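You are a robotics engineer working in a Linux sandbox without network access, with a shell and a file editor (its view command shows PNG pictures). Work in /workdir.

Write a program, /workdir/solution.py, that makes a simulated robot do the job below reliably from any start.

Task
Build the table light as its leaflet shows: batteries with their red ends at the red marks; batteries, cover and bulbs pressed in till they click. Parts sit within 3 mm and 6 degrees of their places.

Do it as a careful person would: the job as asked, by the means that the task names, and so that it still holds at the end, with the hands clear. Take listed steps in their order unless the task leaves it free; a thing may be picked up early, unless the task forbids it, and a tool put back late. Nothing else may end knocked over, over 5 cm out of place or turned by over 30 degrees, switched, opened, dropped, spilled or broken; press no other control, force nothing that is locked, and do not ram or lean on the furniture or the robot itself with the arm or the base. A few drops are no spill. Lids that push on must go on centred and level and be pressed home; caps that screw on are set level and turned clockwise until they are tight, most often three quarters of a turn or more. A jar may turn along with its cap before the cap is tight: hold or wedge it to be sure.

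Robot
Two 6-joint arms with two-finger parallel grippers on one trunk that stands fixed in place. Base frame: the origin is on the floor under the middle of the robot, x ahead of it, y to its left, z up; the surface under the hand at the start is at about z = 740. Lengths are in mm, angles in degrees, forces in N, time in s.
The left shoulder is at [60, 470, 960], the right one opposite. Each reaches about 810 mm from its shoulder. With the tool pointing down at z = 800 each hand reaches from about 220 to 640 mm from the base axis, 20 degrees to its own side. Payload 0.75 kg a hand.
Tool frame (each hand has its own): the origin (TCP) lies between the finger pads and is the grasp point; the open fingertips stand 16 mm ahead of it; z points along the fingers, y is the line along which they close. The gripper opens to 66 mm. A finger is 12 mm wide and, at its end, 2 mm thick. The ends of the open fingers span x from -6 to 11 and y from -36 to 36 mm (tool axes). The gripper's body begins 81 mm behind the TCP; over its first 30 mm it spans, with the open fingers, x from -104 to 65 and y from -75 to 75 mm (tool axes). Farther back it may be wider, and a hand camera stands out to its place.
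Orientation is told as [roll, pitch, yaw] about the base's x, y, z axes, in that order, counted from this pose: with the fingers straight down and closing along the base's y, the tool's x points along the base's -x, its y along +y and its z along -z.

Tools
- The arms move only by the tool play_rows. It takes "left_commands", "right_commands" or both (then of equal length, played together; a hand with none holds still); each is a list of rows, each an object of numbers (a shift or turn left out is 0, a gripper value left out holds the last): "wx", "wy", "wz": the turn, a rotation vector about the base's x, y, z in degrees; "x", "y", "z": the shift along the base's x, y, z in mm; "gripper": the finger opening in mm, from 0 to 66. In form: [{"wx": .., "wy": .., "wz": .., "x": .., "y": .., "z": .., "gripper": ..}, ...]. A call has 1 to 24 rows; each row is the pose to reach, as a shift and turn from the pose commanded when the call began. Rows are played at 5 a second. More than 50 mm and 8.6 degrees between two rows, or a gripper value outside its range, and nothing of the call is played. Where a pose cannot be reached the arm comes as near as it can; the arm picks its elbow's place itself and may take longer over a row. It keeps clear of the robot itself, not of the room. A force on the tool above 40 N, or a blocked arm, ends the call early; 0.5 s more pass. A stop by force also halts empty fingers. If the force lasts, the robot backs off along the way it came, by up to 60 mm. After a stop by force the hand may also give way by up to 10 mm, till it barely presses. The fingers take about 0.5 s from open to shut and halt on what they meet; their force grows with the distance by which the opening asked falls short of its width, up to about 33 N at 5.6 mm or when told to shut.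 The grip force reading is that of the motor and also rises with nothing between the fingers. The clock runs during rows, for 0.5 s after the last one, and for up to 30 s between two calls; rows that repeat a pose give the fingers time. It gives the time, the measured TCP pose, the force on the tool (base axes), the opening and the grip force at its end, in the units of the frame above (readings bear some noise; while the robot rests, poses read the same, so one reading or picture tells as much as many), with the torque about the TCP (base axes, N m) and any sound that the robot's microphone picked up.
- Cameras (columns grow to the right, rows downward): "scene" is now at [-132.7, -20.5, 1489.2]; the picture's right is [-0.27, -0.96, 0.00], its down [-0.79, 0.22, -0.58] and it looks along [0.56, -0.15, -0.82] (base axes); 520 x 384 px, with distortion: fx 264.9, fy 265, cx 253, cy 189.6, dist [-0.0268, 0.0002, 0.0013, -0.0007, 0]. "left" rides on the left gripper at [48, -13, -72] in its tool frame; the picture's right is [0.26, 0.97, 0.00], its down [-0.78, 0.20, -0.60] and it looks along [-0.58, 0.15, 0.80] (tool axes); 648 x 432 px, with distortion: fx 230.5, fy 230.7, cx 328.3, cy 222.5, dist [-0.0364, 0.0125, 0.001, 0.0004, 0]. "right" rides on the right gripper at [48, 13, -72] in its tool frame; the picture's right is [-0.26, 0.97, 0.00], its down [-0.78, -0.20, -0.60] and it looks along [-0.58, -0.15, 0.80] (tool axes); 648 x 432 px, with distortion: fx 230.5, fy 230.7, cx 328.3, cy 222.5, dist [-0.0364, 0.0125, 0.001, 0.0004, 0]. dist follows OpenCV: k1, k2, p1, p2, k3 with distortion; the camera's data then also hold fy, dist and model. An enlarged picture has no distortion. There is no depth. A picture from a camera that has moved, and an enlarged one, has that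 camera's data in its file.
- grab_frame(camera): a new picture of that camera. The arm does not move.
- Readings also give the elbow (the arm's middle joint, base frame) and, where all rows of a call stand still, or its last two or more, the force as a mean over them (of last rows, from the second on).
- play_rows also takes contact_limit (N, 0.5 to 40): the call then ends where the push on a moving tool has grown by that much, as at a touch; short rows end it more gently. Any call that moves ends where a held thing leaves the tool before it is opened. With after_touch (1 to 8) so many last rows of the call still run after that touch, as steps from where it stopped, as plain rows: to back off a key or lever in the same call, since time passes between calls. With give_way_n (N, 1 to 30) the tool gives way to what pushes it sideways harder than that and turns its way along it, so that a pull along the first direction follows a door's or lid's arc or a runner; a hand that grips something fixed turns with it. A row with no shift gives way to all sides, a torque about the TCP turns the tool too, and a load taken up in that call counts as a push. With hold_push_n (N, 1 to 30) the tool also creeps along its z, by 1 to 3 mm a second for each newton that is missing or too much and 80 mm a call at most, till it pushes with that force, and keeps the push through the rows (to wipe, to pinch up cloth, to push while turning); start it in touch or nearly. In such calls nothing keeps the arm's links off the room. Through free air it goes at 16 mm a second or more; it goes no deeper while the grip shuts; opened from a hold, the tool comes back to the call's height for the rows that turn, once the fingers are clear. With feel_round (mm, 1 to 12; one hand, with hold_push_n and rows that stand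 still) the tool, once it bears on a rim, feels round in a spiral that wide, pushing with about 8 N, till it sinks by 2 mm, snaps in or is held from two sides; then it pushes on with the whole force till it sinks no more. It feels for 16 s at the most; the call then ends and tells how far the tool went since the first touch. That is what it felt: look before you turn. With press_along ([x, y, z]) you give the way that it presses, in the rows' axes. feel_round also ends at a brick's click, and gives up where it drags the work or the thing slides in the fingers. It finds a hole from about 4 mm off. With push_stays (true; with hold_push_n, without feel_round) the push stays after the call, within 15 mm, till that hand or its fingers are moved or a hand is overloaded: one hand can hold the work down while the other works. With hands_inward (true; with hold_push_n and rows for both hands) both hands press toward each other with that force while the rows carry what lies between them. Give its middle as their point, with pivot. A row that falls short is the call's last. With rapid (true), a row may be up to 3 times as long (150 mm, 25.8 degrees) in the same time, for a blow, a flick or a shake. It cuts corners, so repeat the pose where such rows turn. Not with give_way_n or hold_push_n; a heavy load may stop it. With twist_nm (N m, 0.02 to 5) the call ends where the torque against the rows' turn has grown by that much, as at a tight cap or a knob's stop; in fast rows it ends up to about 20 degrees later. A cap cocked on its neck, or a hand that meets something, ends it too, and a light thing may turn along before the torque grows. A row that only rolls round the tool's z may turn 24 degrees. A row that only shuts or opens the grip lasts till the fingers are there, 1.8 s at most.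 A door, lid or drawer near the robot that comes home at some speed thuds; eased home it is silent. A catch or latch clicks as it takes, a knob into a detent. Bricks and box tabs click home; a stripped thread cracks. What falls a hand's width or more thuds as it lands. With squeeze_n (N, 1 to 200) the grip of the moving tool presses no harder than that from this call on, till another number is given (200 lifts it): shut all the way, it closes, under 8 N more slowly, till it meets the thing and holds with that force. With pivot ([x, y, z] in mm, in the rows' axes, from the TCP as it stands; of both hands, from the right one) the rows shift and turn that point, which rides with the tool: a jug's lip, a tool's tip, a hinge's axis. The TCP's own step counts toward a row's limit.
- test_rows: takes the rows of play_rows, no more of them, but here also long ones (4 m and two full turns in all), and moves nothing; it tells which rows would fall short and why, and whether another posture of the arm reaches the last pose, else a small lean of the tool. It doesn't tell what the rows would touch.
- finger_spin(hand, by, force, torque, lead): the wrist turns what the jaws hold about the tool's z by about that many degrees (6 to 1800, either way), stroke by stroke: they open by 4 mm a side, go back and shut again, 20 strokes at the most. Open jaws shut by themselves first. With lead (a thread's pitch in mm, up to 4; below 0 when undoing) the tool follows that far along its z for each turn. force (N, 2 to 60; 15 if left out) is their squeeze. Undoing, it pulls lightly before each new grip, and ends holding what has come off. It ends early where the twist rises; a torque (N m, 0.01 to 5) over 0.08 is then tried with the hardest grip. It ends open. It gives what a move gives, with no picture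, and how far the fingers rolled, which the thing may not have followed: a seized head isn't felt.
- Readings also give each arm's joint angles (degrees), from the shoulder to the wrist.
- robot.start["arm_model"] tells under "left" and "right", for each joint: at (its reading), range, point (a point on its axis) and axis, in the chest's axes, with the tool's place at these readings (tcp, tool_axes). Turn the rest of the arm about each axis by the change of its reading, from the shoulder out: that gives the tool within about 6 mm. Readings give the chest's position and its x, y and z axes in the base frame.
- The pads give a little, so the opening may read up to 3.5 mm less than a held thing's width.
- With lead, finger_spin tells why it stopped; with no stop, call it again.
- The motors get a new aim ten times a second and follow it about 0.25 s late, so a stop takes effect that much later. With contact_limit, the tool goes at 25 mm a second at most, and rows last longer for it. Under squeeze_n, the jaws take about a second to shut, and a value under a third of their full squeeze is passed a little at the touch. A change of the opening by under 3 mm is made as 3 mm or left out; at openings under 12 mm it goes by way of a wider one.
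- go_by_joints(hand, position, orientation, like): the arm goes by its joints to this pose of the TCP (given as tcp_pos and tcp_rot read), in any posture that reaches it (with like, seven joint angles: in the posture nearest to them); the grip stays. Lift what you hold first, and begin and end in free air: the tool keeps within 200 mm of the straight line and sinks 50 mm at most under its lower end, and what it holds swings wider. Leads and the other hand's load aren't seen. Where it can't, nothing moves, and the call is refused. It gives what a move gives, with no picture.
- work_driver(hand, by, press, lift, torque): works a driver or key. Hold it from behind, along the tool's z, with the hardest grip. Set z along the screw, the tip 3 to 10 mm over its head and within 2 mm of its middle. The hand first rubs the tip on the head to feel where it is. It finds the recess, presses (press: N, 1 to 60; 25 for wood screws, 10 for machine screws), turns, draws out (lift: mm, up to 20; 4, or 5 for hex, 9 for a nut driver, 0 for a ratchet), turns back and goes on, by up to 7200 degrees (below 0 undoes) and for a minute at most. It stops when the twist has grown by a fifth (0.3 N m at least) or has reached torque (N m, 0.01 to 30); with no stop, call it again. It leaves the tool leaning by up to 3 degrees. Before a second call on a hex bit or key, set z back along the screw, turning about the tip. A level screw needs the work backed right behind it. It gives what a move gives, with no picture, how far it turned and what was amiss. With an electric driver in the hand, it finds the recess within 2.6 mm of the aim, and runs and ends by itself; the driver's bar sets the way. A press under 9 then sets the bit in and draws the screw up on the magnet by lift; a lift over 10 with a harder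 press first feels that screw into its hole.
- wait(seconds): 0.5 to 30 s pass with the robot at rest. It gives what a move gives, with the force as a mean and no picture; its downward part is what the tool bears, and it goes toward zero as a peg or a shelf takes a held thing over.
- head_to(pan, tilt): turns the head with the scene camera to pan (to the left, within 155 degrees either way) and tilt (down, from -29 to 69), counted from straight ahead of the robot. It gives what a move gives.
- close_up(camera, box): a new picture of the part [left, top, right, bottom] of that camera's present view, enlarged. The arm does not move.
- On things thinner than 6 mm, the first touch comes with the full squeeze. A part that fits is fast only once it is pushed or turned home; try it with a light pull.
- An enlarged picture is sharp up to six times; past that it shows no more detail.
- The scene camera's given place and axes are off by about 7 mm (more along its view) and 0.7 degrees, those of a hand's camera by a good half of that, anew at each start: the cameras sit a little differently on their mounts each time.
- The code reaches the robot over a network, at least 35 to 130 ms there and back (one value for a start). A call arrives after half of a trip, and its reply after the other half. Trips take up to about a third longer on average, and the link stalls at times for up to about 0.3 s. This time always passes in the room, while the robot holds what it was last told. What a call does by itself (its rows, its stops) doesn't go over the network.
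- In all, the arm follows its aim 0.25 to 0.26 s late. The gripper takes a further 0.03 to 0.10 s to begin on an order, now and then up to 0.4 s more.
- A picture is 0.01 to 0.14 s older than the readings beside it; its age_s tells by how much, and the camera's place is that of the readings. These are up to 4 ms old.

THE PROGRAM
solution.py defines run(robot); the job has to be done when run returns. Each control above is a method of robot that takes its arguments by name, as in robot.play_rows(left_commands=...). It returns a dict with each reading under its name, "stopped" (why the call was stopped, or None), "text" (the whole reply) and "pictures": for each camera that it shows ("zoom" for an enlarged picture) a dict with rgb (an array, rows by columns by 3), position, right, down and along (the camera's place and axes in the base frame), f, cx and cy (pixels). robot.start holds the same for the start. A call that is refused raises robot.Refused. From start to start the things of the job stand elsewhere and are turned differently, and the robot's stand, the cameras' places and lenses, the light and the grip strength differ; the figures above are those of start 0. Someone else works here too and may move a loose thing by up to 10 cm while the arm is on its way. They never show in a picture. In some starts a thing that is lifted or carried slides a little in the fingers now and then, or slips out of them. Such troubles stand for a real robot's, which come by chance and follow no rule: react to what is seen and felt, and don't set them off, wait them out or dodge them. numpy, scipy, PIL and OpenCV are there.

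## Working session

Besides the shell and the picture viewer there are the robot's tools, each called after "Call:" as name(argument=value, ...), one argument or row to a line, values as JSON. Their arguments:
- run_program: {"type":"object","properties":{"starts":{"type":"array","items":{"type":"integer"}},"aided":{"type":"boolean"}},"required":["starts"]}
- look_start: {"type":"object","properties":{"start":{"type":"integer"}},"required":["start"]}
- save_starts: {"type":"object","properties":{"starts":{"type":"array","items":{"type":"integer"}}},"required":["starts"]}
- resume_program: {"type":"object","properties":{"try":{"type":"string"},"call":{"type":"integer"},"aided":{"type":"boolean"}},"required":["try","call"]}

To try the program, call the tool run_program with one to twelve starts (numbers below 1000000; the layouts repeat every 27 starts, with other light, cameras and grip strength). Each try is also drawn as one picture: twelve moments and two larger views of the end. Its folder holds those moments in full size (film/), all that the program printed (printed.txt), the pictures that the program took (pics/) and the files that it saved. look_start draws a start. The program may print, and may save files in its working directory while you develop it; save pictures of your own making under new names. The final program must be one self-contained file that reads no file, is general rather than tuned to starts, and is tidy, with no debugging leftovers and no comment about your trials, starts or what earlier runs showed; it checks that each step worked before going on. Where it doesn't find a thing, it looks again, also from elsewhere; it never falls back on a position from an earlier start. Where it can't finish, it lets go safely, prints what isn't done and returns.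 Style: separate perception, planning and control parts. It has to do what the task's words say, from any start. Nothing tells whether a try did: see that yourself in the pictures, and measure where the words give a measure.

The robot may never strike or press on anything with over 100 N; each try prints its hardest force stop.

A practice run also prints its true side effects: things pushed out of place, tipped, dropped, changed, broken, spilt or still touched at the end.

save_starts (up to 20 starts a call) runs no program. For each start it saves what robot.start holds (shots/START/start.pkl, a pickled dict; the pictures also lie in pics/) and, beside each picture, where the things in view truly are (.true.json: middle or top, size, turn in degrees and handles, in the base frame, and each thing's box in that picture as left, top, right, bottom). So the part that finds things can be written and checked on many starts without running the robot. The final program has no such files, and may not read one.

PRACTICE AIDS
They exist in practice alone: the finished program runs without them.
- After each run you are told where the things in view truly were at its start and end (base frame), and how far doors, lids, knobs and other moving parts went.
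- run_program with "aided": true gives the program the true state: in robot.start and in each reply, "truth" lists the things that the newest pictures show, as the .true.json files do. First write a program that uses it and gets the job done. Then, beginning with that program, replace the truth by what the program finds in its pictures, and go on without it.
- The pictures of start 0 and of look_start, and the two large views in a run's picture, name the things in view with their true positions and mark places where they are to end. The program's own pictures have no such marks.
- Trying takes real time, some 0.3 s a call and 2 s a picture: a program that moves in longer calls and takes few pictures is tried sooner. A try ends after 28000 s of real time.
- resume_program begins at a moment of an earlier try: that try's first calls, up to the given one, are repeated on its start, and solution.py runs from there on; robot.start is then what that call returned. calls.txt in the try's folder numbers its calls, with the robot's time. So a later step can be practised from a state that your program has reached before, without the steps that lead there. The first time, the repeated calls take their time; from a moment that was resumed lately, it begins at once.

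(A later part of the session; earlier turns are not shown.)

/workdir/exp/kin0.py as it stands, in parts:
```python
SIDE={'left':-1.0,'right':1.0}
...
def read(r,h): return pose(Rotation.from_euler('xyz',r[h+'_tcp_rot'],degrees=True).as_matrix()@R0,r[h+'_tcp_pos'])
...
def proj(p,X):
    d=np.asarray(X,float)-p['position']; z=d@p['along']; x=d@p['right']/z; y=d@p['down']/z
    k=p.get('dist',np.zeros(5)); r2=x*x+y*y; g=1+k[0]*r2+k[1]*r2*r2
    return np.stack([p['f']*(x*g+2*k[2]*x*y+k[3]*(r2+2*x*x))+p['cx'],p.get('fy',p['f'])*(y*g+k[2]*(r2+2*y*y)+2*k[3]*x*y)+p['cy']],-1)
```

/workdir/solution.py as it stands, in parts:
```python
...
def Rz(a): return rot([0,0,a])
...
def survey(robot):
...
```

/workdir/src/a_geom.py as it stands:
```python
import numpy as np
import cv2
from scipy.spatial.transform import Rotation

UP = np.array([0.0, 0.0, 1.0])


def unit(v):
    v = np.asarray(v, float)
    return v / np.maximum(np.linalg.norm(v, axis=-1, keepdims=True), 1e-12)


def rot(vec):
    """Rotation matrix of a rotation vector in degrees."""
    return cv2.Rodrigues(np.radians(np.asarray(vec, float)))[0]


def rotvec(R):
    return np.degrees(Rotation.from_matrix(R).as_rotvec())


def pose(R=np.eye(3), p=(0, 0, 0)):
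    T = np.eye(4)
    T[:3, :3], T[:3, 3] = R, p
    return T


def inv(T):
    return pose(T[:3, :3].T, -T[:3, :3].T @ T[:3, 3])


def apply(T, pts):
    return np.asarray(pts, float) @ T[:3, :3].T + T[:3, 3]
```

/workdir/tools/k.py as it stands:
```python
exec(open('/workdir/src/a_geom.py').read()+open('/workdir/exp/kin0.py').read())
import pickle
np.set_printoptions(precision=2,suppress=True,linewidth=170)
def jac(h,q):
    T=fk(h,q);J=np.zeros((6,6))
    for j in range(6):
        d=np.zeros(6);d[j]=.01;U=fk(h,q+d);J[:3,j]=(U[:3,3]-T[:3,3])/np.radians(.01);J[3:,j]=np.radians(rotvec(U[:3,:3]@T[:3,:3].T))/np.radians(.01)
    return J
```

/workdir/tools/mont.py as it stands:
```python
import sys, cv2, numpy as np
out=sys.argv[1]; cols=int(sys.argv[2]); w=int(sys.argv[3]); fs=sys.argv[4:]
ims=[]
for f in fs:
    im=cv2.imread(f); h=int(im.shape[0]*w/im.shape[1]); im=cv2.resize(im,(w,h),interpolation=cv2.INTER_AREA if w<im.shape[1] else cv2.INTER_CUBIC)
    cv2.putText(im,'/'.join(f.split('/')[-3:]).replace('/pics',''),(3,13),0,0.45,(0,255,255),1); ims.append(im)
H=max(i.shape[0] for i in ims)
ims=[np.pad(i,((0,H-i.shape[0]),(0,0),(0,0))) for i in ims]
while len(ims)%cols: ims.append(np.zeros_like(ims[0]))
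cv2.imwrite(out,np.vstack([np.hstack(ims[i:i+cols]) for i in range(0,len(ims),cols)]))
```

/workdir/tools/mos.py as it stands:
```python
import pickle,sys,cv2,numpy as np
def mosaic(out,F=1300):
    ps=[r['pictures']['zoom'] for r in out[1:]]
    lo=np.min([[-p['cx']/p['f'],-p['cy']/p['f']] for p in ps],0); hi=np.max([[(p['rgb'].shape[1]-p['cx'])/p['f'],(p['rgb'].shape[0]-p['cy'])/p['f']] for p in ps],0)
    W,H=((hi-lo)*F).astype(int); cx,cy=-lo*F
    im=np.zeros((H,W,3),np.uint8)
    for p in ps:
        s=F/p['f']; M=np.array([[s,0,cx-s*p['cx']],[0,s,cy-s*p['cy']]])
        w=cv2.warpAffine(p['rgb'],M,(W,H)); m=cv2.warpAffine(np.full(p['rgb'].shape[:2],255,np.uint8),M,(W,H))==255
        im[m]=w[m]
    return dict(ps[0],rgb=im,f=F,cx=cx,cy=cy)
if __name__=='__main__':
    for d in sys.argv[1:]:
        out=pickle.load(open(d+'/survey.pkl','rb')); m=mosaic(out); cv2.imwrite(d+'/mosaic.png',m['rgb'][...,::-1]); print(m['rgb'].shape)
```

View /workdir/v/a.png

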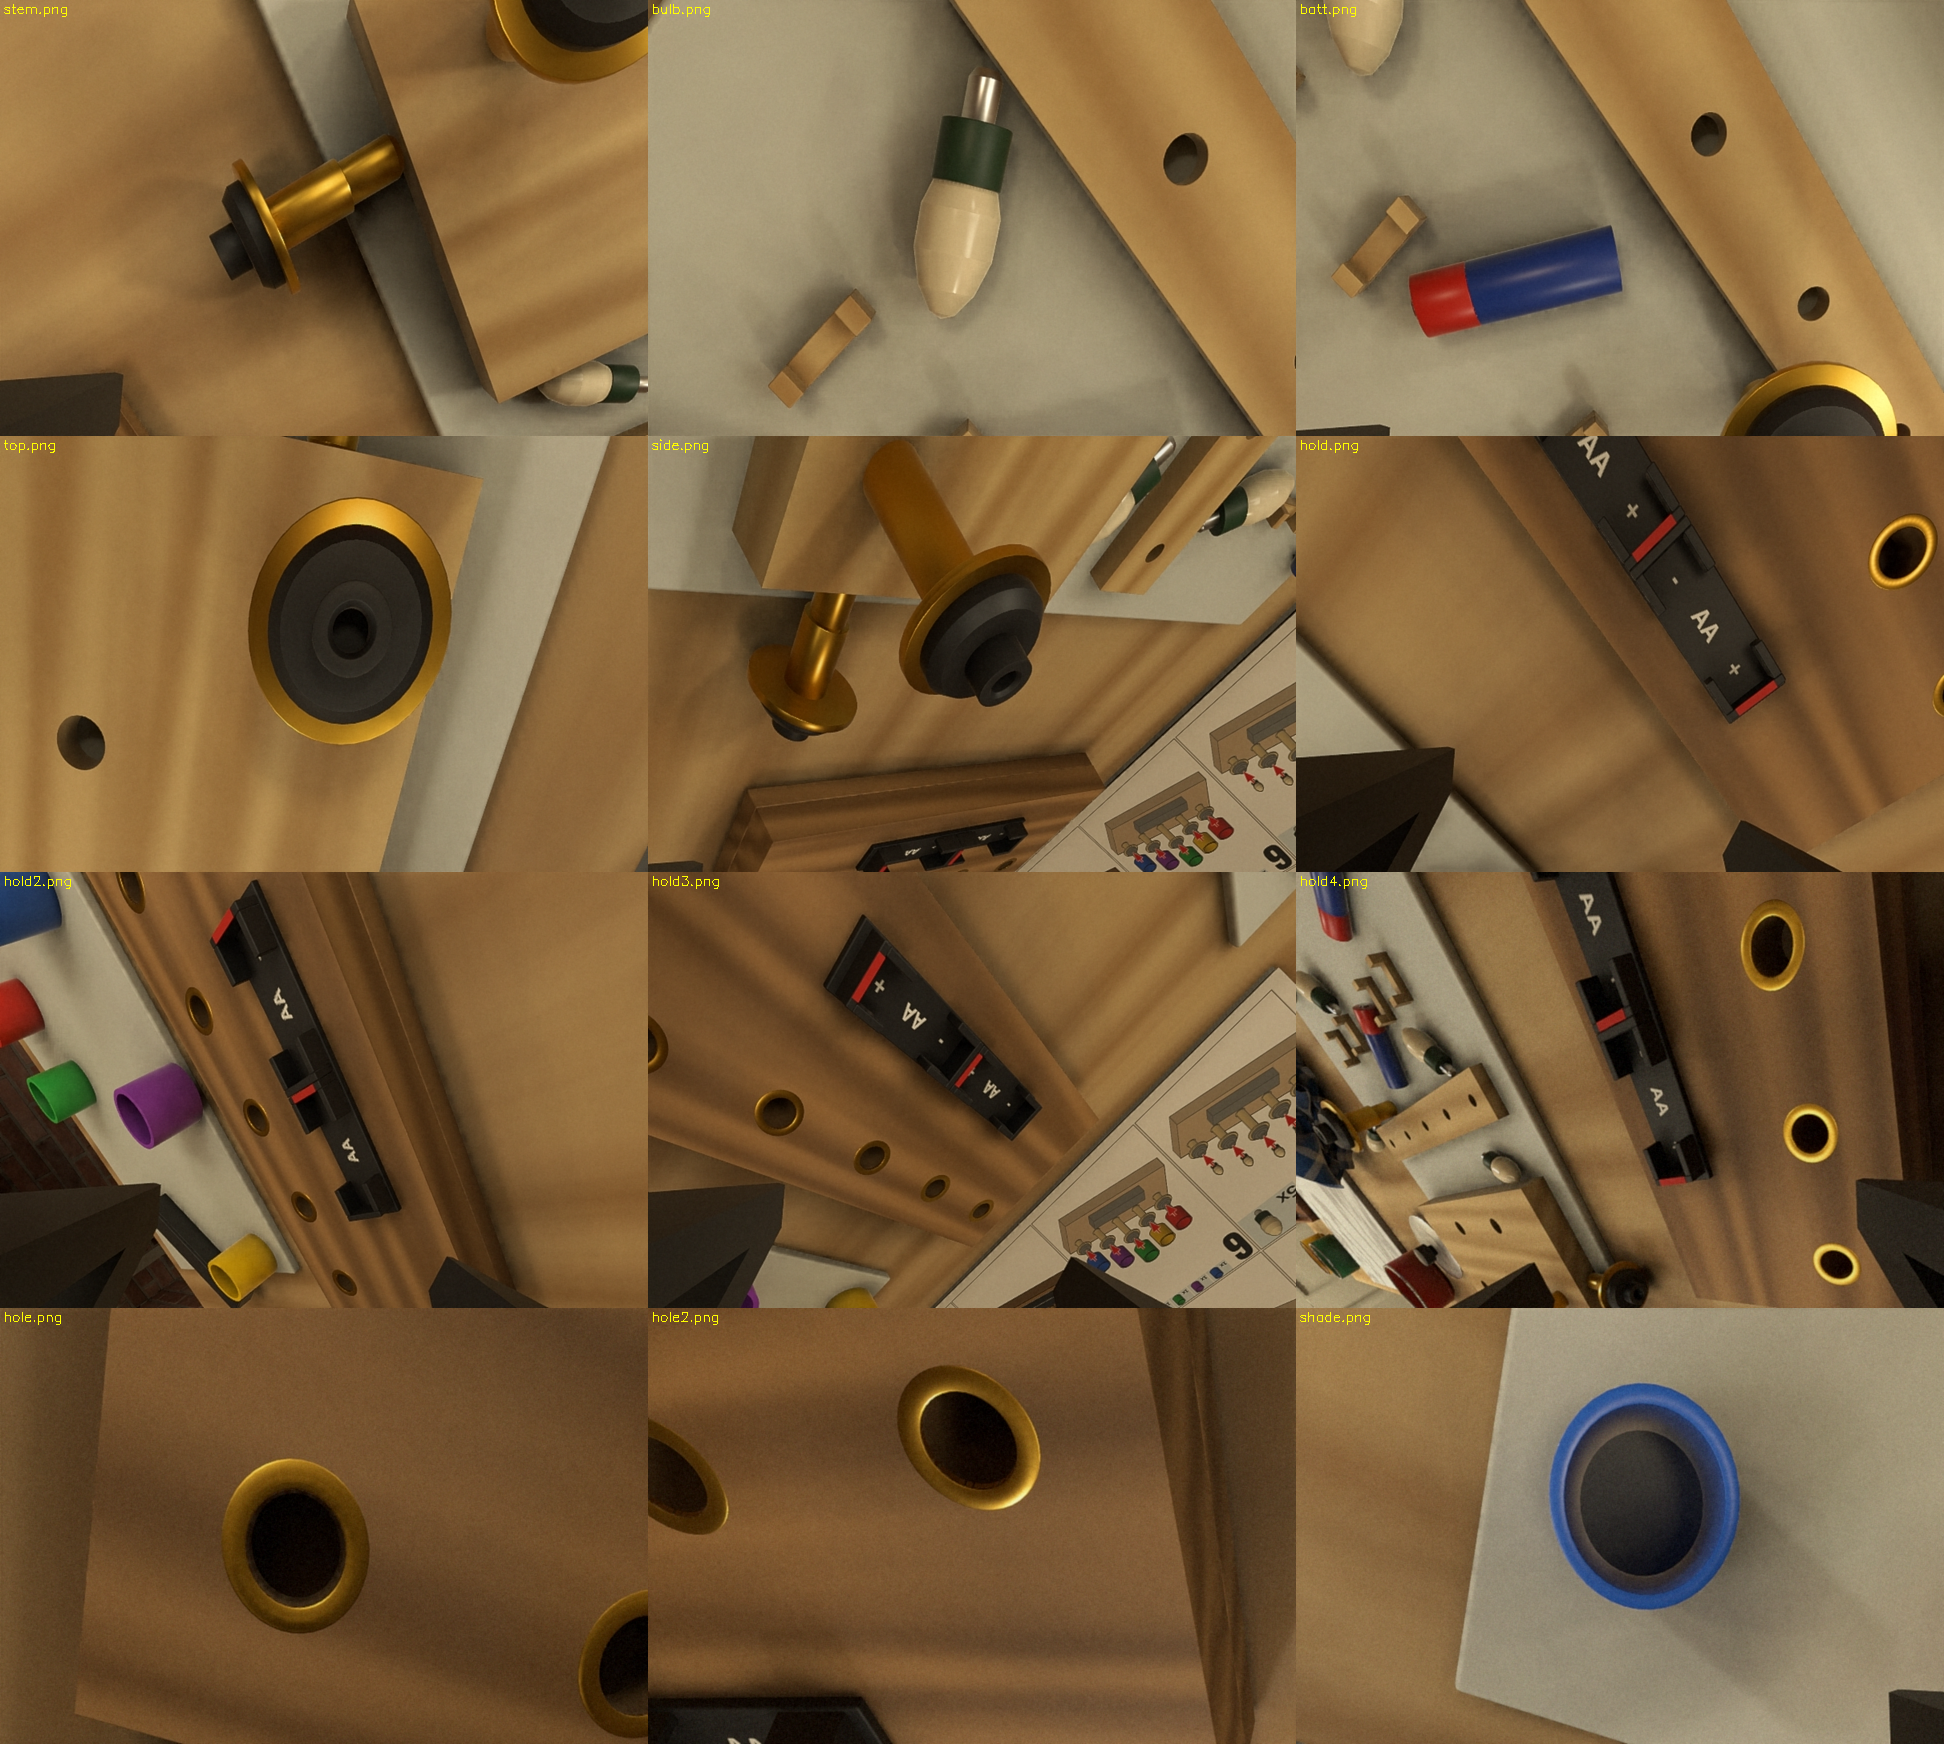

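```bash
cd /workdir/v/t; python3 ../../tools/mont.py ../a.png 3 560 x5.png xc5.png y5.png x1.8.png xc1.8.png y1.8.png left39.png left14.png right0.png; cd /workdir; cat > /tmp/a.py <<'E'
exec(open('/workdir/tools/k.py').read())
log=pickle.load(open('runs/008_start3/log.pkl','rb'))
for l in log:
    if l['kind']=='grip':
        p=l['zoom']; T=read(l['r'],'left'); print(l['name'],'mm/px at 560',(T[:3,3]-p['position'])@p['along']/p['f']*520/560, proj(p,T[:3,3])*560/520)
    if l['kind']=='fing': print(l['name'],l['r']['left_width'],l['r']['right_width'],l['r']['left_finger_force'],l['r']['right_finger_force'],end='; ')
E
python3 /tmp/a.py
```

```text
x5 mm/px at 560 0.45596190929049646 [357.77 210.93]
x1.8 mm/px at 560 1.2830578753402453 [367.06 206.96]
xc5 mm/px at 560 0.45672787475002163 [358.89 213.96]
xc1.8 mm/px at 560 1.2852132703306112 [367.46 208.04]
y5 mm/px at 560 0.45643161355534295 [359.06 218.54]
y1.8 mm/px at 560 1.2843796036333606 [367.52 209.66]
left66 66.1 66.1 0.1 0.2; left50 50.2 66.1 0.1 0.1; left39 39.1 66.1 0.1 0.1; left26 25.8 66.1 0.1 0.1; left14 14.1 66.1 0.1 0.1; left0 0.0 66.1 23.8 0.1; right66 0.0 66.1 23.7 0.0; right50 0.0 50.2 23.8 0.1; right39 0.0 39.1 23.2 0.1; right26 0.0 25.8 24.0 0.0; right14 0.0 14.1 23.6 0.0; right0 0.0 0.0 23.0 23.4; 
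```

View /workdir/v/a.png

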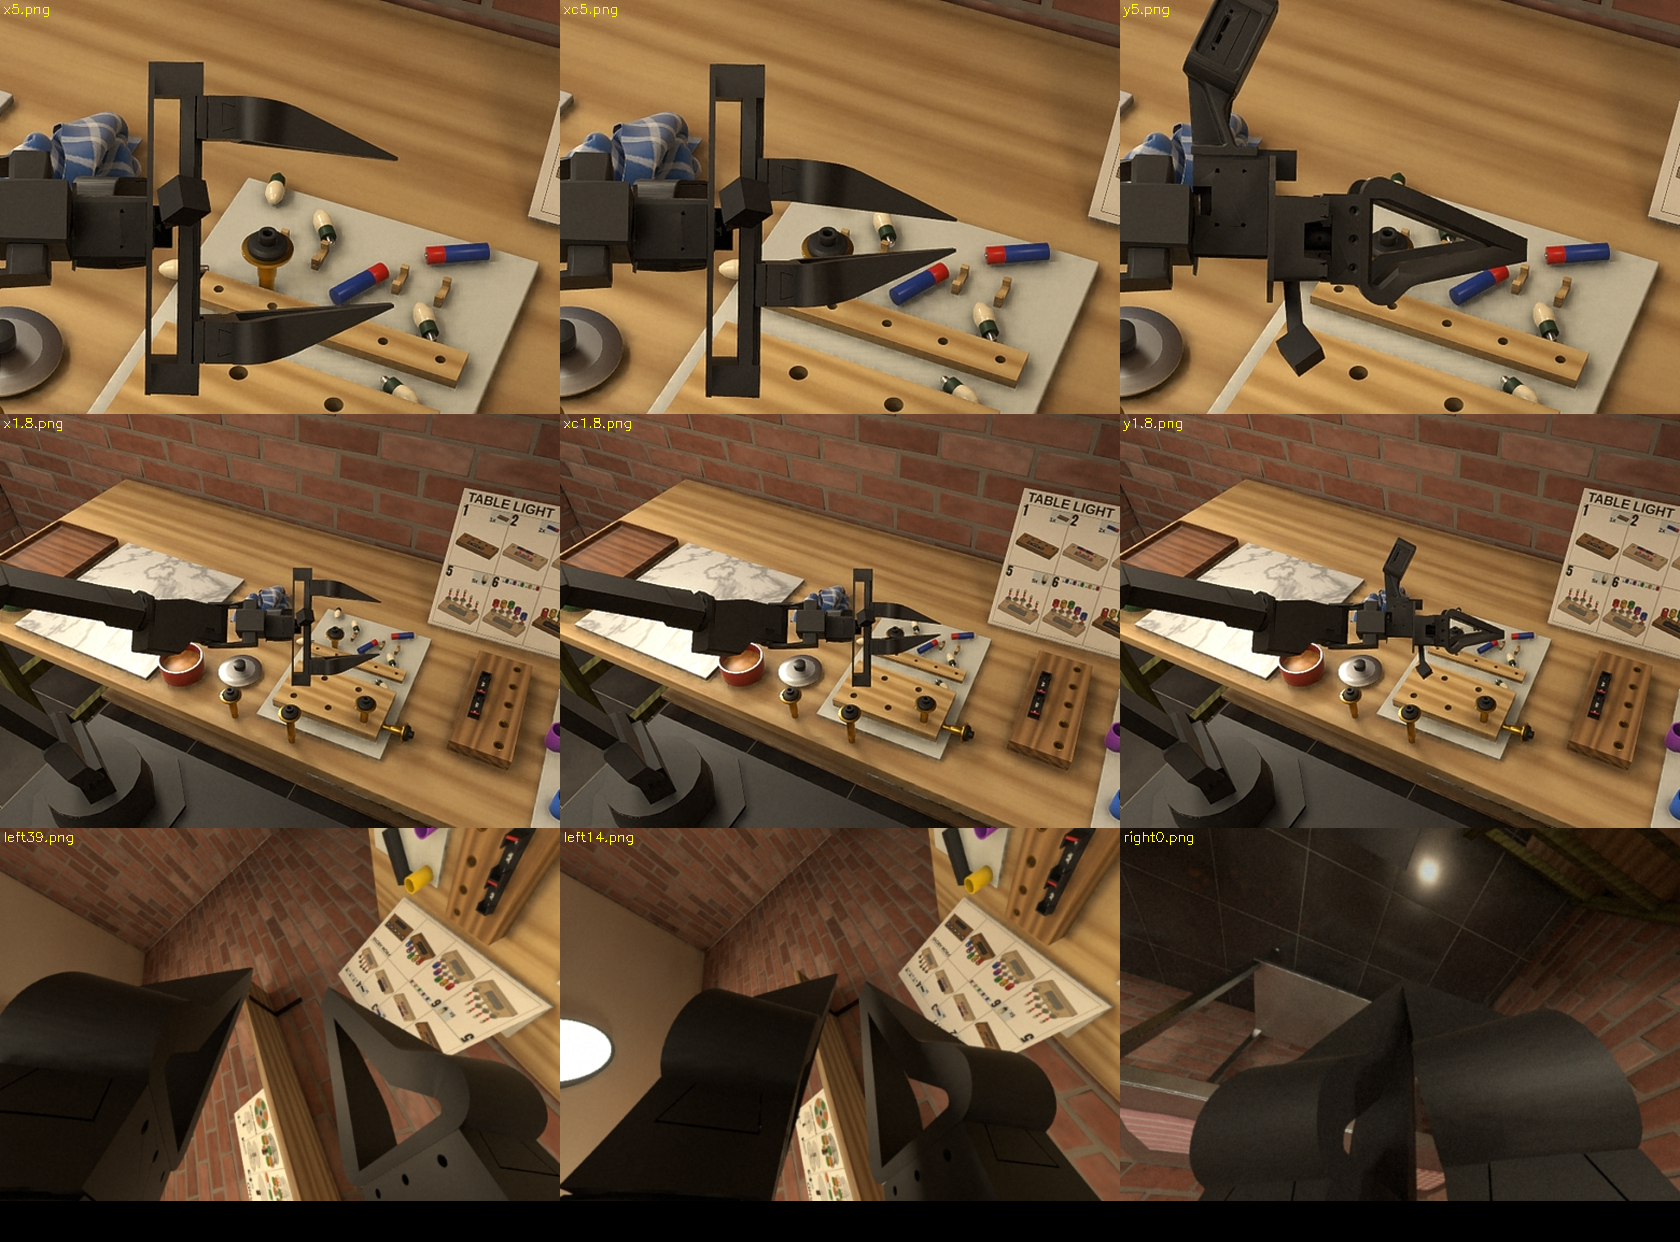

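```bash
cd /workdir
cat > src/b_shapes.py <<'E'


# ======================================================================================
# Shapes: what the things look like (edges to match) and what room they take (solids)
# ======================================================================================

# How the log colour changes on stepping over an edge into a thing. ANY has no set way.
ANY = (0.0, 0.0, 0.0)
DARK = (-0.33, -0.33, -0.33)
BRASS = (0.7, 0.7, -1.4)
TINT = {"red": (1.0, -0.8, -0.2), "yellow": (0.5, 0.5, -1.0), "green": (-1.0, 1.0, 0.0),
        "purple": (0.1, -1.0, 0.9), "blue": (-0.8, 0.0, 0.8)}


class Solid:
    """A convex body: its corners and the planes (n . x + d <= 0) that bound it."""

    def __init__(self, corners):
        hull = ConvexHull(corners)
        self.corners = np.asarray(corners, float)[hull.vertices]
        self.planes = np.unique(hull.equations.round(5), axis=0)

    @classmethod
    def box(cls, xs, ys, zs):
        return cls([(x, y, z) for x in xs for y in ys for z in zs])

    @classmethod
    def turned(cls, profile):
        turn = np.linspace(0, 2 * np.pi, 16, endpoint=False)
        return cls([(r * np.cos(a), r * np.sin(a), z) for z, r in profile for a in turn])

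    def hides(self, points, eye, swell):
        """Whether the body, swollen by so many mm, lies between each point and the eye."""
        start = points @ self.planes[:, :3].T + self.planes[:, 3] - swell
        rate = (eye - points) @ self.planes[:, :3].T
        cross = -start / np.where(np.abs(rate) < 1e-9, 1e-9, rate)
        enter = np.where(rate <= -1e-9, cross, 0.0).max(axis=1)
        leave = np.where(rate > -1e-9, cross, 1.0).min(axis=1)
        return np.maximum(enter, 0.0) < np.minimum(leave, 1.0)


def line_edges(a, b, outward, tint, step):
    """Edge samples as rows: point, tangent, outward direction, tint."""
    a, b = np.array(a, float), np.array(b, float)
    n = max(2, int(np.linalg.norm(b - a) / step))
    share = (np.arange(n)[:, None] + 0.5) / n
    return np.c_[a + share * (b - a), np.tile(np.r_[unit(b - a), outward, tint], (n, 1))]


def circle_edges(centre, radius, tint, n):
    turn = (np.arange(n) + 0.5) * 2 * np.pi / n
    out = np.c_[np.cos(turn), np.sin(turn), np.zeros(n)]
    return np.c_[np.array(centre) + radius * out, np.cross(UP, out), out, np.tile(tint, (n, 1))]


def outline_edges(xs, ys, z, tint, step):
    (x0, x1), (y0, y1) = xs, ys
    sides = [((x0, y0), (x1, y0), (0, -1)), ((x0, y1), (x1, y1), (0, 1)),
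             ((x0, y0), (x0, y1), (-1, 0)), ((x1, y0), (x1, y1), (1, 0))]
    return np.vstack([line_edges((*a, z), (*b, z), (*o, 0), tint, step) for a, b, o in sides])


def box_silhouette(bounds, eye, tint, step, foot=True):
    """The edges of a box that part a face turned to the eye from one turned away."""
    rows = [np.zeros((0, 12))]
    for i, j, k in ((0, 1, 2), (0, 2, 1), (1, 2, 0)):
        for si, sj in ((0, 0), (0, 1), (1, 0), (1, 1)):
            seen_i = (eye[i] - bounds[i][si]) * (2 * si - 1) > 0
            seen_j = (eye[j] - bounds[j][sj]) * (2 * sj - 1) > 0
            if seen_i != seen_j and (foot or (j, sj) != (2, 0)):
                a, b, out = np.zeros((3, 3))
                a[i], a[j], a[k] = bounds[i][si], bounds[j][sj], bounds[k][0]
                b[i], b[j], b[k] = a[i], a[j], bounds[k][1]
                out[i], out[j] = 2 * si - 1, 2 * sj - 1
                rows.append(line_edges(a, b, out, tint, step))
    return np.vstack(rows)


class Blocks:
    """A thing of boxes with marks on them. A box is (xs, ys, zs, tint, step, foot)."""

    def __init__(self, boxes, marks=(), solids=()):
        self.boxes = boxes
        self.marks = np.vstack([np.zeros((0, 12)), *marks])
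        self.solids = [Solid.box(*box[:3]) for box in boxes] + list(solids)

    def edges(self, eye):
        rows = np.vstack([self.marks] + [box_silhouette(b[:3], eye, *b[3:]) for b in self.boxes])
        for solid in self.solids:
            rows = rows[~solid.hides(rows[:, :3], eye, -0.15)]
        return rows


class Turned:
    """A thing that is round about its z: pieces (profile of (z, radius), tint), and rings
    (z, radius, tint, way) where the colour changes; way points from the tint to the rest,
    as (radial, axial)."""

    def __init__(self, pieces, rings=(), step=1.5):
        self.pieces, self.rings, self.step = pieces, rings, step
        self.solids = [Solid.turned(profile) for profile, _ in pieces]
        self.length = max(z for profile, _ in pieces for z, _ in profile)
        self.radius = max(r for profile, _ in pieces for _, r in profile)

    def edges(self, eye):
        off, rows = max(np.hypot(eye[0], eye[1]), 1e-6), []
        for profile, tint in self.pieces:
            outline = [(profile[0][0], 0.0), *profile, (profile[-1][0], 0.0)]
            normals = [unit([z1 - z0, r0 - r1]) for (z0, r0), (z1, r1) in zip(outline, outline[1:])]
            for i, (z, r) in enumerate(profile):
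                ring = self._ring(z, r, tint, unit(normals[i] + normals[i + 1]))
                ahead = off * ring[:, 0] / r - r
                seen = [n[0] * ahead + n[1] * (eye[2] - z) > 0 for n in normals[i:i + 2]]
                rows.append(ring[seen[0] != seen[1]])
            for (z0, r0), (z1, r1), n in zip(profile, profile[1:], normals[1:]):
                cos = (r0 - n[1] / n[0] * (eye[2] - z0)) / off
                if abs(cos) < 0.97 and z1 - z0 > 1.6:
                    for sin in np.array([-1, 1]) * np.sqrt(1 - cos * cos):
                        rows.append(line_edges((r0 * cos, r0 * sin, z0), (r1 * cos, r1 * sin, z1),
                                               (cos * n[0], sin * n[0], n[1]), tint, self.step))
        rows = np.vstack(rows + [self._ring(*ring) for ring in self.rings])
        spin = np.array([[eye[0], eye[1], 0], [-eye[1], eye[0], 0], [0, 0, off]]) / off
        rows[:, :9] = (rows[:, :9].reshape(-1, 3) @ spin).reshape(-1, 9)
        for solid in self.solids:
            rows = rows[~solid.hides(rows[:, :3], eye, -0.15)]
        return rows

    def _ring(self, z, r, tint, way):
        rows = circle_edges((0, 0, z), r, tint, max(8, int(2 * np.pi * r / self.step)))
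        rows[:, 6:9] = way[0] * rows[:, 6:9] + way[1] * UP
        return rows
E
cat > src/d_track.py <<'E'


# ======================================================================================
# Perception, part 1: matching the edges of known shapes to pictures
# ======================================================================================

class View:
    """An undistorted picture, the pose T of its camera, and what is known to block its sight."""

    def __init__(self, rgb, f, centre, T, blinds=()):
        self.rgb, self.f, self.centre, self.T = rgb, f, np.array(centre, float), T
        self.size = np.array(rgb.shape[1::-1])
        self.blinds = list(blinds)
        self.log = cv2.GaussianBlur(np.log(rgb.astype(np.float32) + 14.0), (0, 0), 0.7)

    @property
    def eye(self):
        return self.T[:3, 3]

    def project(self, points):
        local = (np.asarray(points, float) - self.eye) @ self.T[:3, :3]
        return self.f * local[..., :2] / np.maximum(local[..., 2:], 1.0) + self.centre

    def depth(self, points):
        return (np.asarray(points, float) - self.eye) @ self.T[:3, 2]

    def ray(self, pixels):
        xy = (np.asarray(pixels, float) - self.centre) / self.f
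        return np.concatenate([xy, np.ones_like(xy[..., :1])], axis=-1) @ self.T[:3, :3].T

    def at_height(self, pixels, z):
        ray = self.ray(pixels)
        return self.eye + ray * (z - self.eye[2]) / np.minimum(ray[..., 2:], -1e-3)

    def shows(self, points, border=3):
        """Whether each point lies in the picture and behind none of the blinds."""
        points = np.atleast_2d(points)
        pixels = self.project(points)
        seen = np.all((pixels > border) & (pixels < self.size - 1 - border), axis=1)
        seen &= self.depth(points) > 15
        local = (points - self.eye) @ self.T[:3, :3]
        for solid in self.blinds:
            seen &= ~solid.hides(local, np.zeros(3), 0.0)
        return seen


def hidden(points, eye, things, swell=0.4):
    """Whether any of the things stands between each point and the eye."""
    out = np.zeros(len(points), bool)
    if len(points):
        way = unit(points - eye)
        for thing in things:
            back = inv(thing.T)
            to_it = thing.centre - eye
            near = np.linalg.norm(np.cross(way, to_it), axis=1) < thing.reach + 1
            if near.any():
                local, local_eye = apply(back, points[near]), apply(back, eye)
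                for solid in thing.shape.solids:
                    out[near] |= solid.hides(local, local_eye, swell)
    return out


def visible_edges(view, shape, T, others=()):
    """The edge samples of a shape at pose T that the view should show, in the base frame."""
    rows = shape.edges(apply(inv(T), view.eye))
    rows[:, :9] = (rows[:, :9].reshape(-1, 3) @ T[:3, :3].T).reshape(-1, 9)
    rows[:, :3] += T[:3, 3]
    rows = rows[view.shows(rows[:, :3])] if len(rows) else rows
    return rows[~hidden(rows[:, :3], view.eye, others, -0.2)]


def edge_pixels(view, rows):
    """Each sample's pixel, and its normal in the picture, pointing into the thing."""
    pixels = view.project(rows[:, :3])
    along = unit(view.project(rows[:, :3] + 0.1 * rows[:, 3:6]) - pixels)
    normal = np.c_[-along[:, 1], along[:, 0]]
    out = view.project(rows[:, :3] + 0.1 * rows[:, 6:9]) - pixels
    return pixels, normal * np.where((normal * out).sum(axis=1, keepdims=True) > 0, -1, 1)


def edge_strength(change, tints):
    """How well changes of log colour (samples x places x 3) agree with the samples' tints."""
    grey = change.mean(axis=-1, keepdims=True)
    size = np.sqrt(0.5 * grey[..., 0] ** 2 + 2.0 * ((change - grey) ** 2).sum(axis=-1))
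    signed = np.einsum("nkc,nc->nk", change, tints.astype(np.float32))
    return np.where(tints.any(axis=1)[:, None], signed, size)


def sample(image, pixels):
    pixels = pixels.astype(np.float32)
    return cv2.remap(image, pixels[..., 0], pixels[..., 1], cv2.INTER_LINEAR,
                     borderMode=cv2.BORDER_REPLICATE)


def find_edges(view, rows, span):
    """Seeks each sample's edge within span pixels along its normal.
    Gives the pixels, the normals, the offsets found and their weights (0 for none)."""
    pixels, normal = edge_pixels(view, rows)
    steps = np.arange(-int(span) - 2, int(span) + 3, dtype=np.float32)
    line = pixels[:, None] + steps[None, :, None] * normal[:, None]
    aside = 1.2 * np.c_[-normal[:, 1], normal[:, 0]][:, None]
    colour = sum(sample(view.log, line + k * aside) for k in (-1, 0, 1)) / 3
    strength = edge_strength(colour[:, 2:] - colour[:, :-2], rows[:, 9:])
    before, here, after = strength[:, :-2], strength[:, 1:-1], strength[:, 2:]
    merit = here / (here + 0.15 + 1e-6 * (here == -0.15))
    merit = np.where((here >= before) & (here > after) & (here > 0.04), merit, 0.0)
    best = (merit * np.exp(-0.5 * (steps[2:-2] / (0.9 * span)) ** 2)).argmax(axis=1)
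    at = np.arange(len(rows)), best
    bend = np.minimum(before[at] - 2 * here[at] + after[at], -1e-6)
    offset = steps[2:-2][best] + np.clip(0.5 * (before[at] - after[at]) / bend, -0.5, 0.5)
    return pixels, normal, offset, merit[at]


def twist_pose(twist, centre):
    """The rigid motion that shifts by twist[:3] (mm) and turns by twist[3:] (deg) about centre."""
    R = rot(twist[3:])
    return pose(R, centre + twist[:3] - R @ centre)


class Fit:
    """The outcome of an alignment: the motion found, how sure it is, and how well it fits."""

    def __init__(self, motion, info, share, count):
        self.motion, self.info, self.share, self.count = motion, info, share, count


def align(edges_at, centre, prior, spans=(8, 5, 3, 2), start=None):
    """Finds the rigid motion of some shapes that lays their edges on those in the pictures.
    edges_at(motion) lists (view, samples); prior is the information on the twist about centre."""
    twist = np.zeros(6) if start is None else np.array(start, float)
    info, share, count = np.zeros((6, 6)), 0.0, 0
    for span in spans:
        motion = twist_pose(twist, centre)
        terms = [edge_terms(view, rows, span, centre + twist[:3])
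                 for view, rows in edges_at(motion) if len(rows)]
        if not terms:
            break
        J, offset, merit = (np.concatenate(part) for part in zip(*terms))
        step = np.zeros(6)
        for width in (span, 0.6 * span, 0.4 * span, 0.35 * span):
            weight = 0.5 * merit / (1 + ((offset - J @ step) / width) ** 2) ** 2
            weight /= max(1.0, span / 3) ** 2
            info = J.T @ (weight[:, None] * J)
            step = np.linalg.solve(info + prior, J.T @ (weight * offset) - prior @ twist)
        twist = np.r_[twist[:3] + step[:3], rotvec(rot(step[3:]) @ rot(twist[3:]))]
        count = len(offset)
        share = float(np.mean((merit > 0) & (np.abs(offset - J @ step) < 1.3)))
    return Fit(twist_pose(twist, centre), info, share, count)


def edge_terms(view, rows, span, centre):
    """How each sample's offset depends on a twist about centre; the offsets; their weights."""
    pixels, normal, offset, merit = find_edges(view, rows, span)
    slope = np.c_[normal, -((pixels - view.centre) * normal).sum(axis=1) / view.f]
    slope = slope @ view.T[:3, :3].T * (view.f / view.depth(rows[:, :3]))[:, None]
    return np.c_[slope, np.radians(np.cross(rows[:, :3] - centre, slope))], offset, merit


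class Slider:
    """Scores edge samples at many shifts over a shrunken part of a picture."""

    def __init__(self, view, shrink, box=None):
        lo, hi = (np.zeros(2), view.size) if box is None else box
        self.lo = np.clip(lo, 0, view.size - 8).astype(int)
        hi = np.clip(hi, self.lo + 8, view.size).astype(int)
        part = view.log[self.lo[1]:hi[1], self.lo[0]:hi[0]]
        part = cv2.GaussianBlur(part, (0, 0), 0.9 * shrink)
        self.view, self.shrink = view, shrink
        self.dx = cv2.Sobel(part, cv2.CV_32F, 1, 0, scale=shrink * 0.375)
        self.dy = cv2.Sobel(part, cv2.CV_32F, 0, 1, scale=shrink * 0.375)

    def best(self, rows, radius, most=150):
        """The best score (about 0 to 1) within radius pixels, and the shift that gives it."""
        if len(rows) < 12:
            return 0.0, np.zeros(2)
        rows = rows[::1 + len(rows) // most]
        pixels, normal = edge_pixels(self.view, rows)
        k = int(np.ceil(radius / self.shrink))
        shifts = np.mgrid[-k:k + 1, -k:k + 1].reshape(2, -1).T * self.shrink
        shifts = shifts[np.linalg.norm(shifts, axis=1) <= radius + 0.5 * self.shrink]
        places = pixels[:, None] + shifts - self.lo
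        dx, dy = sample(self.dx, places), sample(self.dy, places)
        nx, ny = normal.astype(np.float32).T[:, :, None, None]
        across = edge_strength(dx * nx + dy * ny, rows[:, 9:])
        along = np.abs(edge_strength(dy * nx - dx * ny, rows[:, 9:]))
        strength = np.maximum(across - along, 0.0)
        score = (strength / (strength + 0.12)).mean(axis=0)
        return float(score.max()), shifts[score.argmax()]
E
sed -i 's/^from scipy.spatial.transform import Rotation/from scipy.spatial import ConvexHull\nfrom scipy.spatial.transform import Rotation/' src/a_geom.py
cat > tools/dev.py <<'E'
exec(open('/workdir/tools/k.py').read())
for _f in ('b_shapes','d_track'): exec(open(f'/workdir/src/{_f}.py').read())
import sys; sys.path.insert(0,'/workdir/tools')
from mos import mosaic
def mkview(p):
    U,_,V=np.linalg.svd(np.c_[p['right'],p['down'],p['along']])
    return View(p['rgb'],p['f'],(p['cx'],p['cy']),pose(U@V,p['position']))
def draw(view,rows_list,scale=1,box=None):
    im=cv2.resize(view.rgb[...,::-1],None,fx=scale,fy=scale,interpolation=cv2.INTER_CUBIC)
    for rows,c in zip(rows_list,[(0,255,0),(255,255,0),(255,0,255),(0,255,255)]*9):
        if len(rows):
            for p in view.project(rows[:,:3]): 
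                if np.abs(p).max()<1e4: cv2.circle(im,tuple((((p+.5)*scale-.5)*16).astype(int).tolist()),10,c,-1,cv2.LINE_AA,4)
    if box is not None: x0,y0,x1,y1=(np.maximum(np.array(box),0)*scale).astype(int); im=im[y0:y1,x0:x1]
    return im
def sheet(ims,cols,fn='v/a.png'):
    H=max(i.shape[0] for i in ims);W=max(i.shape[1] for i in ims)
    ims=[np.pad(i,((0,H-i.shape[0]),(0,W-i.shape[1]),(0,0))) for i in ims]
    while len(ims)%cols: ims.append(np.zeros_like(ims[0]))
    cv2.imwrite(fn,np.vstack([np.hstack(ims[i:i+cols]) for i in range(0,len(ims),cols)]))
E
cat > /tmp/a.py <<'E'
exec(open('/workdir/tools/dev.py').read())
v=mkview(mosaic(pickle.load(open('runs/005_start3/survey.pkl','rb'))))
B=inv(pose(Rz(-179),[558,10,740]))
for z in (764,768):
  print(z,'corners',apply(B,v.at_height([[797,396],[930,396],[943,635],[790,636]],z))[:,:2].ravel())
  print('holes',apply(B,v.at_height([[897,416],[900,460],[901,506],[903,555],[905,607]],z))[:,:2].ravel())
print('bottom',apply(B,v.at_height([[790,657],[943,657]],740))[:,:2].ravel())
print('holder',apply(B,v.at_height([[816,444],[843,444],[820,550],[839,550],[821,494]],782))[:,:2].ravel(),apply(B,v.at_height([[815,565],[843,565]],768))[:,:2].ravel())
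print('mat',v.at_height([[377,407],[675,405],[640,741],[273,746]],748)[:,:2].ravel())
print('matR',v.at_height([[1004,430],[1301,435],[1393,783],[1026,779]],748)[:,:2].ravel())
print('rack',v.at_height([[341,567],[629,564],[616,688],[304,695]],766)[:,:2].ravel(),v.at_height([[613,704],[308,709]],748)[:,:2].ravel())
print('rackh',v.at_height([[428,591],[528,590],[359,664],[463,662],[567,661]],766)[:,:2].ravel())
print('brack',v.at_height([[365,506],[637,505],[636,531],[359,534]],758)[:,:2].ravel(),v.at_height([[636,540],[360,543]],748)[:,:2].ravel())
print('brackh',v.at_height([[383,520],[441,519],[498,519],[556,518],[614,518]],758)[:,:2].ravel())
print('cradle',v.at_height([[431,458],[471,458],[554,457],[597,457]],754)[:,:2].ravel())
print('table',v.at_height([[0,820],[1470,833],[1285,215]],740)[:,:2].ravel(),'leaf',v.at_height([[653,365],[1133,358]],740)[:,:2].ravel())
E
python3 /tmp/a.py
```

```text
764 corners [-132.76  -59.42 -130.89   50.75  119.8    50.17  118.86  -58.41]
holes [-107.22   22.85  -56.35   24.03   -6.31   23.55   43.83   23.77   93.76   23.89]
768 corners [-128.27  -59.1  -126.41   50.46  122.9    49.88  121.97  -58.1 ]
holes [-102.87   22.71  -52.29   23.89   -2.52   23.41   47.35   23.63   97.     23.75]
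bottom [119.47 -59.75 121.34  50.97]
holder [-56.85 -41.83 -56.49 -20.73  53.78 -37.28  54.02 -23.42  -2.71 -37.25] [ 56.04 -41.47  56.39 -20.84]
mat [693.79 425.61 696.38 175.48 359.86 166.08 355.68 415.29]
matR [ 666.17  -99.6   660.35 -344.04  326.79 -339.61  329.77  -95.23]
rack [500.85 400.38 503.88 188.19 391.38 183.54 385.4  396.02] [390.53 188.44 386.2  399.79]
rackh [477.85 331.21 478.84 258.66 411.78 364.98 413.55 292.95 414.46 220.62]
brack [570.2  402.21 571.37 191.35 544.13 188.93 540.94 399.6 ] [543.91 190.41 540.71 401.96]
brackh [555.45 384.75 556.51 340.39 556.54 296.54 557.61 252.09 557.63 207.45]
cradle [627.02 364.29 627.04 332.09 628.21 265.45 628.23 230.82]
table [ 302.79  583.22  293.56 -384.57  978.76 -393.15] leaf [ 756.58  201.69  766.08 -219.24]
```

```bash
cd /workdir; cat > tools/geofit.py <<'E'
def geofit(make,P,obs,spans=(4,3,2,2),fixed=(),prior=None,sig=1.0):
    """obs: list of [view,T,others]; refines P (dict) and each T."""
    keys=[k for k in P if k not in fixed]
    for span in spans:
        S=make(P); Ss=[make({**P,k:P[k]+2e-3}) for k in keys]
        H=np.eye(len(keys))/sig**2; g=np.zeros(len(keys)); res=[]
        for o in obs:
            v,T,others=o; pr=prior(o) if prior else np.diag(1/np.array([9,9,9,5,5,5.])**2)
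            f=align(lambda G:[(v,visible_edges(v,S,G@T,others))],T[:3,3],pr,spans=(span,span)); o[1]=T=f.motion@T
            rows=visible_edges(v,S,T,others)
            if len(rows)<20: continue
            J,off,m=edge_terms(v,rows,span,T[:3,3]); px,n=edge_pixels(v,rows); D=[]
            from scipy.spatial import cKDTree
            for s in Ss:
                r2=visible_edges(v,s,T,others); d,i=cKDTree(r2[:,:9]).query(rows[:,:9])
                D.append(np.where(d<.02,((v.project(r2[i,:3])-px)*n).sum(1)/2e-3,0))
            D=np.array(D).T; w=m/(1+(off/(.4*span))**2)**2
            A=J.T@(w[:,None]*J)+pr; B=J.T@(w[:,None]*D); K=np.linalg.solve(A,B)
            H+=D.T@(w[:,None]*D)-B.T@K; g+=D.T@(w*off)-K.T@(J.T@(w*off)); res.append(f.share)
        d=np.linalg.solve(H,g)
        for k,x in zip(keys,d): P[k]+=x
    sd=np.sqrt(np.diag(np.linalg.inv(H)))
    print(' '.join('%s=%.2f(%.2f)'%(k,P[k],s) for k,s in zip(keys,sd)),'share',np.mean(res).round(2))
def finger_blinds(h,w,m=2.5):
    g=SIDE[h]; R=np.array([[-.2577*g,.9662,0],[-.7795,-.2079*g,-.5909],[-.571,-.1523*g,.8067]]).T; U,_,V=np.linalg.svd(R); C=inv(pose(U@V,[48,13*g,-72]))
    out=[]
    for s in(1,-1):
        pts=[(x,s*(w/2+y),z) for z,x0,x1,y0,y1 in[(16+m,-6-m,6+m,-m,2+m),(-30,-22-m,22+m,2-m,23.5+m),(-48,-30,29,3-m,28.5+m),(-71,-22,20,5-m,28.5+m)] for x in(x0,x1) for y in(y0,y1)]
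        out.append(Solid(apply(C,pts)))
    return out
def coarse(v,S,T,rad,shrink=3,rolls=(0,),others=()):
    sl=Slider(v,shrink); best=(-1,)
    for a in rolls:
        c=T[:3,3]; T2=twist_pose(np.r_[0,0,0,a*unit(c-v.eye)],c)@T
        s,d=sl.best(visible_edges(v,S,T2,others),rad)
        if s>best[0]: best=s,T2,d
    s,T2,d=best; c=T2[:3,3]; a=unit(c-v.eye); b=unit(v.ray(v.project(c)+d)); w=np.cross(a,b)
    return twist_pose(np.r_[0,0,0,np.degrees(w)],v.eye)@T2,s
E
cat > /tmp/a.py <<'E'
exec(open('/workdir/tools/dev.py').read()); exec(open('/workdir/tools/geofit.py').read())
def make(P):
    H=P['H']; y=P['hy']; w=P['hw']; L=P['hl']; top=P['top']; e=P['e']
    marks=[circle_edges((i*P['pitch'],P['y'],H+P['rz']),P['ro'],BRASS,24) for i in range(-2,3)]+[circle_edges((i*P['pitch'],P['y'],H+P['iz']),P['ri'],DARK,24) for i in range(-2,3)]
    marks+=[outline_edges((x-P['mt'],x+P['mt']),(y-P['mw'],y+P['mw']),P['mz'],TINT['red'],2) for x in (P['m0'],P['m1'])]
    B=Blocks([((-125,125),(-P['W'],P['W']),(0,H),ANY,6,False),((-L,L),(y-w,y+w),(H,P['fl']),DARK,3,True)],marks)
    walls=[((-L,-L+e),(y-w,y+w),(H,top)),((L-e,L),(y-w,y+w),(H,top)),((-P['e2'],P['e2']),(y-w,y+w),(H,top))]
    class S:
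        def edges(s,eye):
            rows=np.vstack([B.marks,box_silhouette(B.boxes[0][:3],eye,ANY,6,False)])
            hold=np.vstack([box_silhouette(b,eye,DARK,2) for b in walls+[B.boxes[1][:3]]])
            sol=[Solid.box(*b) for b in walls+[B.boxes[1][:3]]]
            far=hold[:,:3]+unit(hold[:,:3]-eye)*60
            for so in sol: k=~so.hides(far,eye,-.15); hold,far=hold[k],far[k]
            for so in sol: rows=rows[~so.hides(rows[:,:3],eye,-.6)]
            return np.vstack([rows,hold])
    return S()
P=dict(H=28,hy=-30,hw=10.3,hl=56.5,top=42,e=14,e2=14,pitch=50,y=25,rz=.3,iz=.3,ro=9,ri=6.2,mt=1.5,mw=7,mz=42,m0=-1.5,m1=54.5,W=55,fl=31)
S=make(P); obs=[]
for s,c,yaw in((1,(369,-32),170),(6,(357,32),-162),(9,(372,-23),-141)):
    log=pickle.load(open(f'runs/007_start{s}/log.pkl','rb')); T0=pose(Rz(yaw),[*c,740])
    for l in log:
        if l['kind']=='pic' and abs(l['tgt'][1]-c[1])<5 and l['h']=='right' and len(obs)<[0,14,0,0,0,0,28,0,0,42][s]:
            v=mkview(l['zoom']); v.blinds=finger_blinds(l['h'],66)
            T,sc=coarse(v,S,T0,50,4,(-4,-2,0,2,4))
            f=align(lambda G:[(v,visible_edges(v,S,G@T))],T[:3,3],np.diag(1/np.array([9,9,9,3,3,3.])**2),spans=(14,10,6,4,3))
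            if f.share>.4 and f.count>150: obs.append([v,f.motion@T,()])
print(len(obs))
geofit(make,P,obs,spans=(5,4,3,2,2))
S=make(P); sheet([draw(v,[visible_edges(v,S,T)]) for v,T,_ in obs[::7]],3)
E
time python3 /tmp/a.py
```

```text
42
H=29.20(0.47) hy=-30.06(0.12) hw=10.82(0.02) hl=57.23(0.05) top=40.03(0.47) e=15.13(0.07) e2=15.20(0.06) pitch=50.11(0.02) y=24.91(0.12) rz=-0.24(0.09) iz=-0.35(0.09) ro=9.19(0.01) ri=6.25(0.01) mt=2.06(0.02) mw=7.38(0.04) mz=41.11(0.47) m0=-1.59(0.03) m1=55.29(0.04) W=53.98(0.12) fl=32.22(0.47) share 0.8
real	0m16.409s
user	0m16.007s
sys	0m0.588s
```

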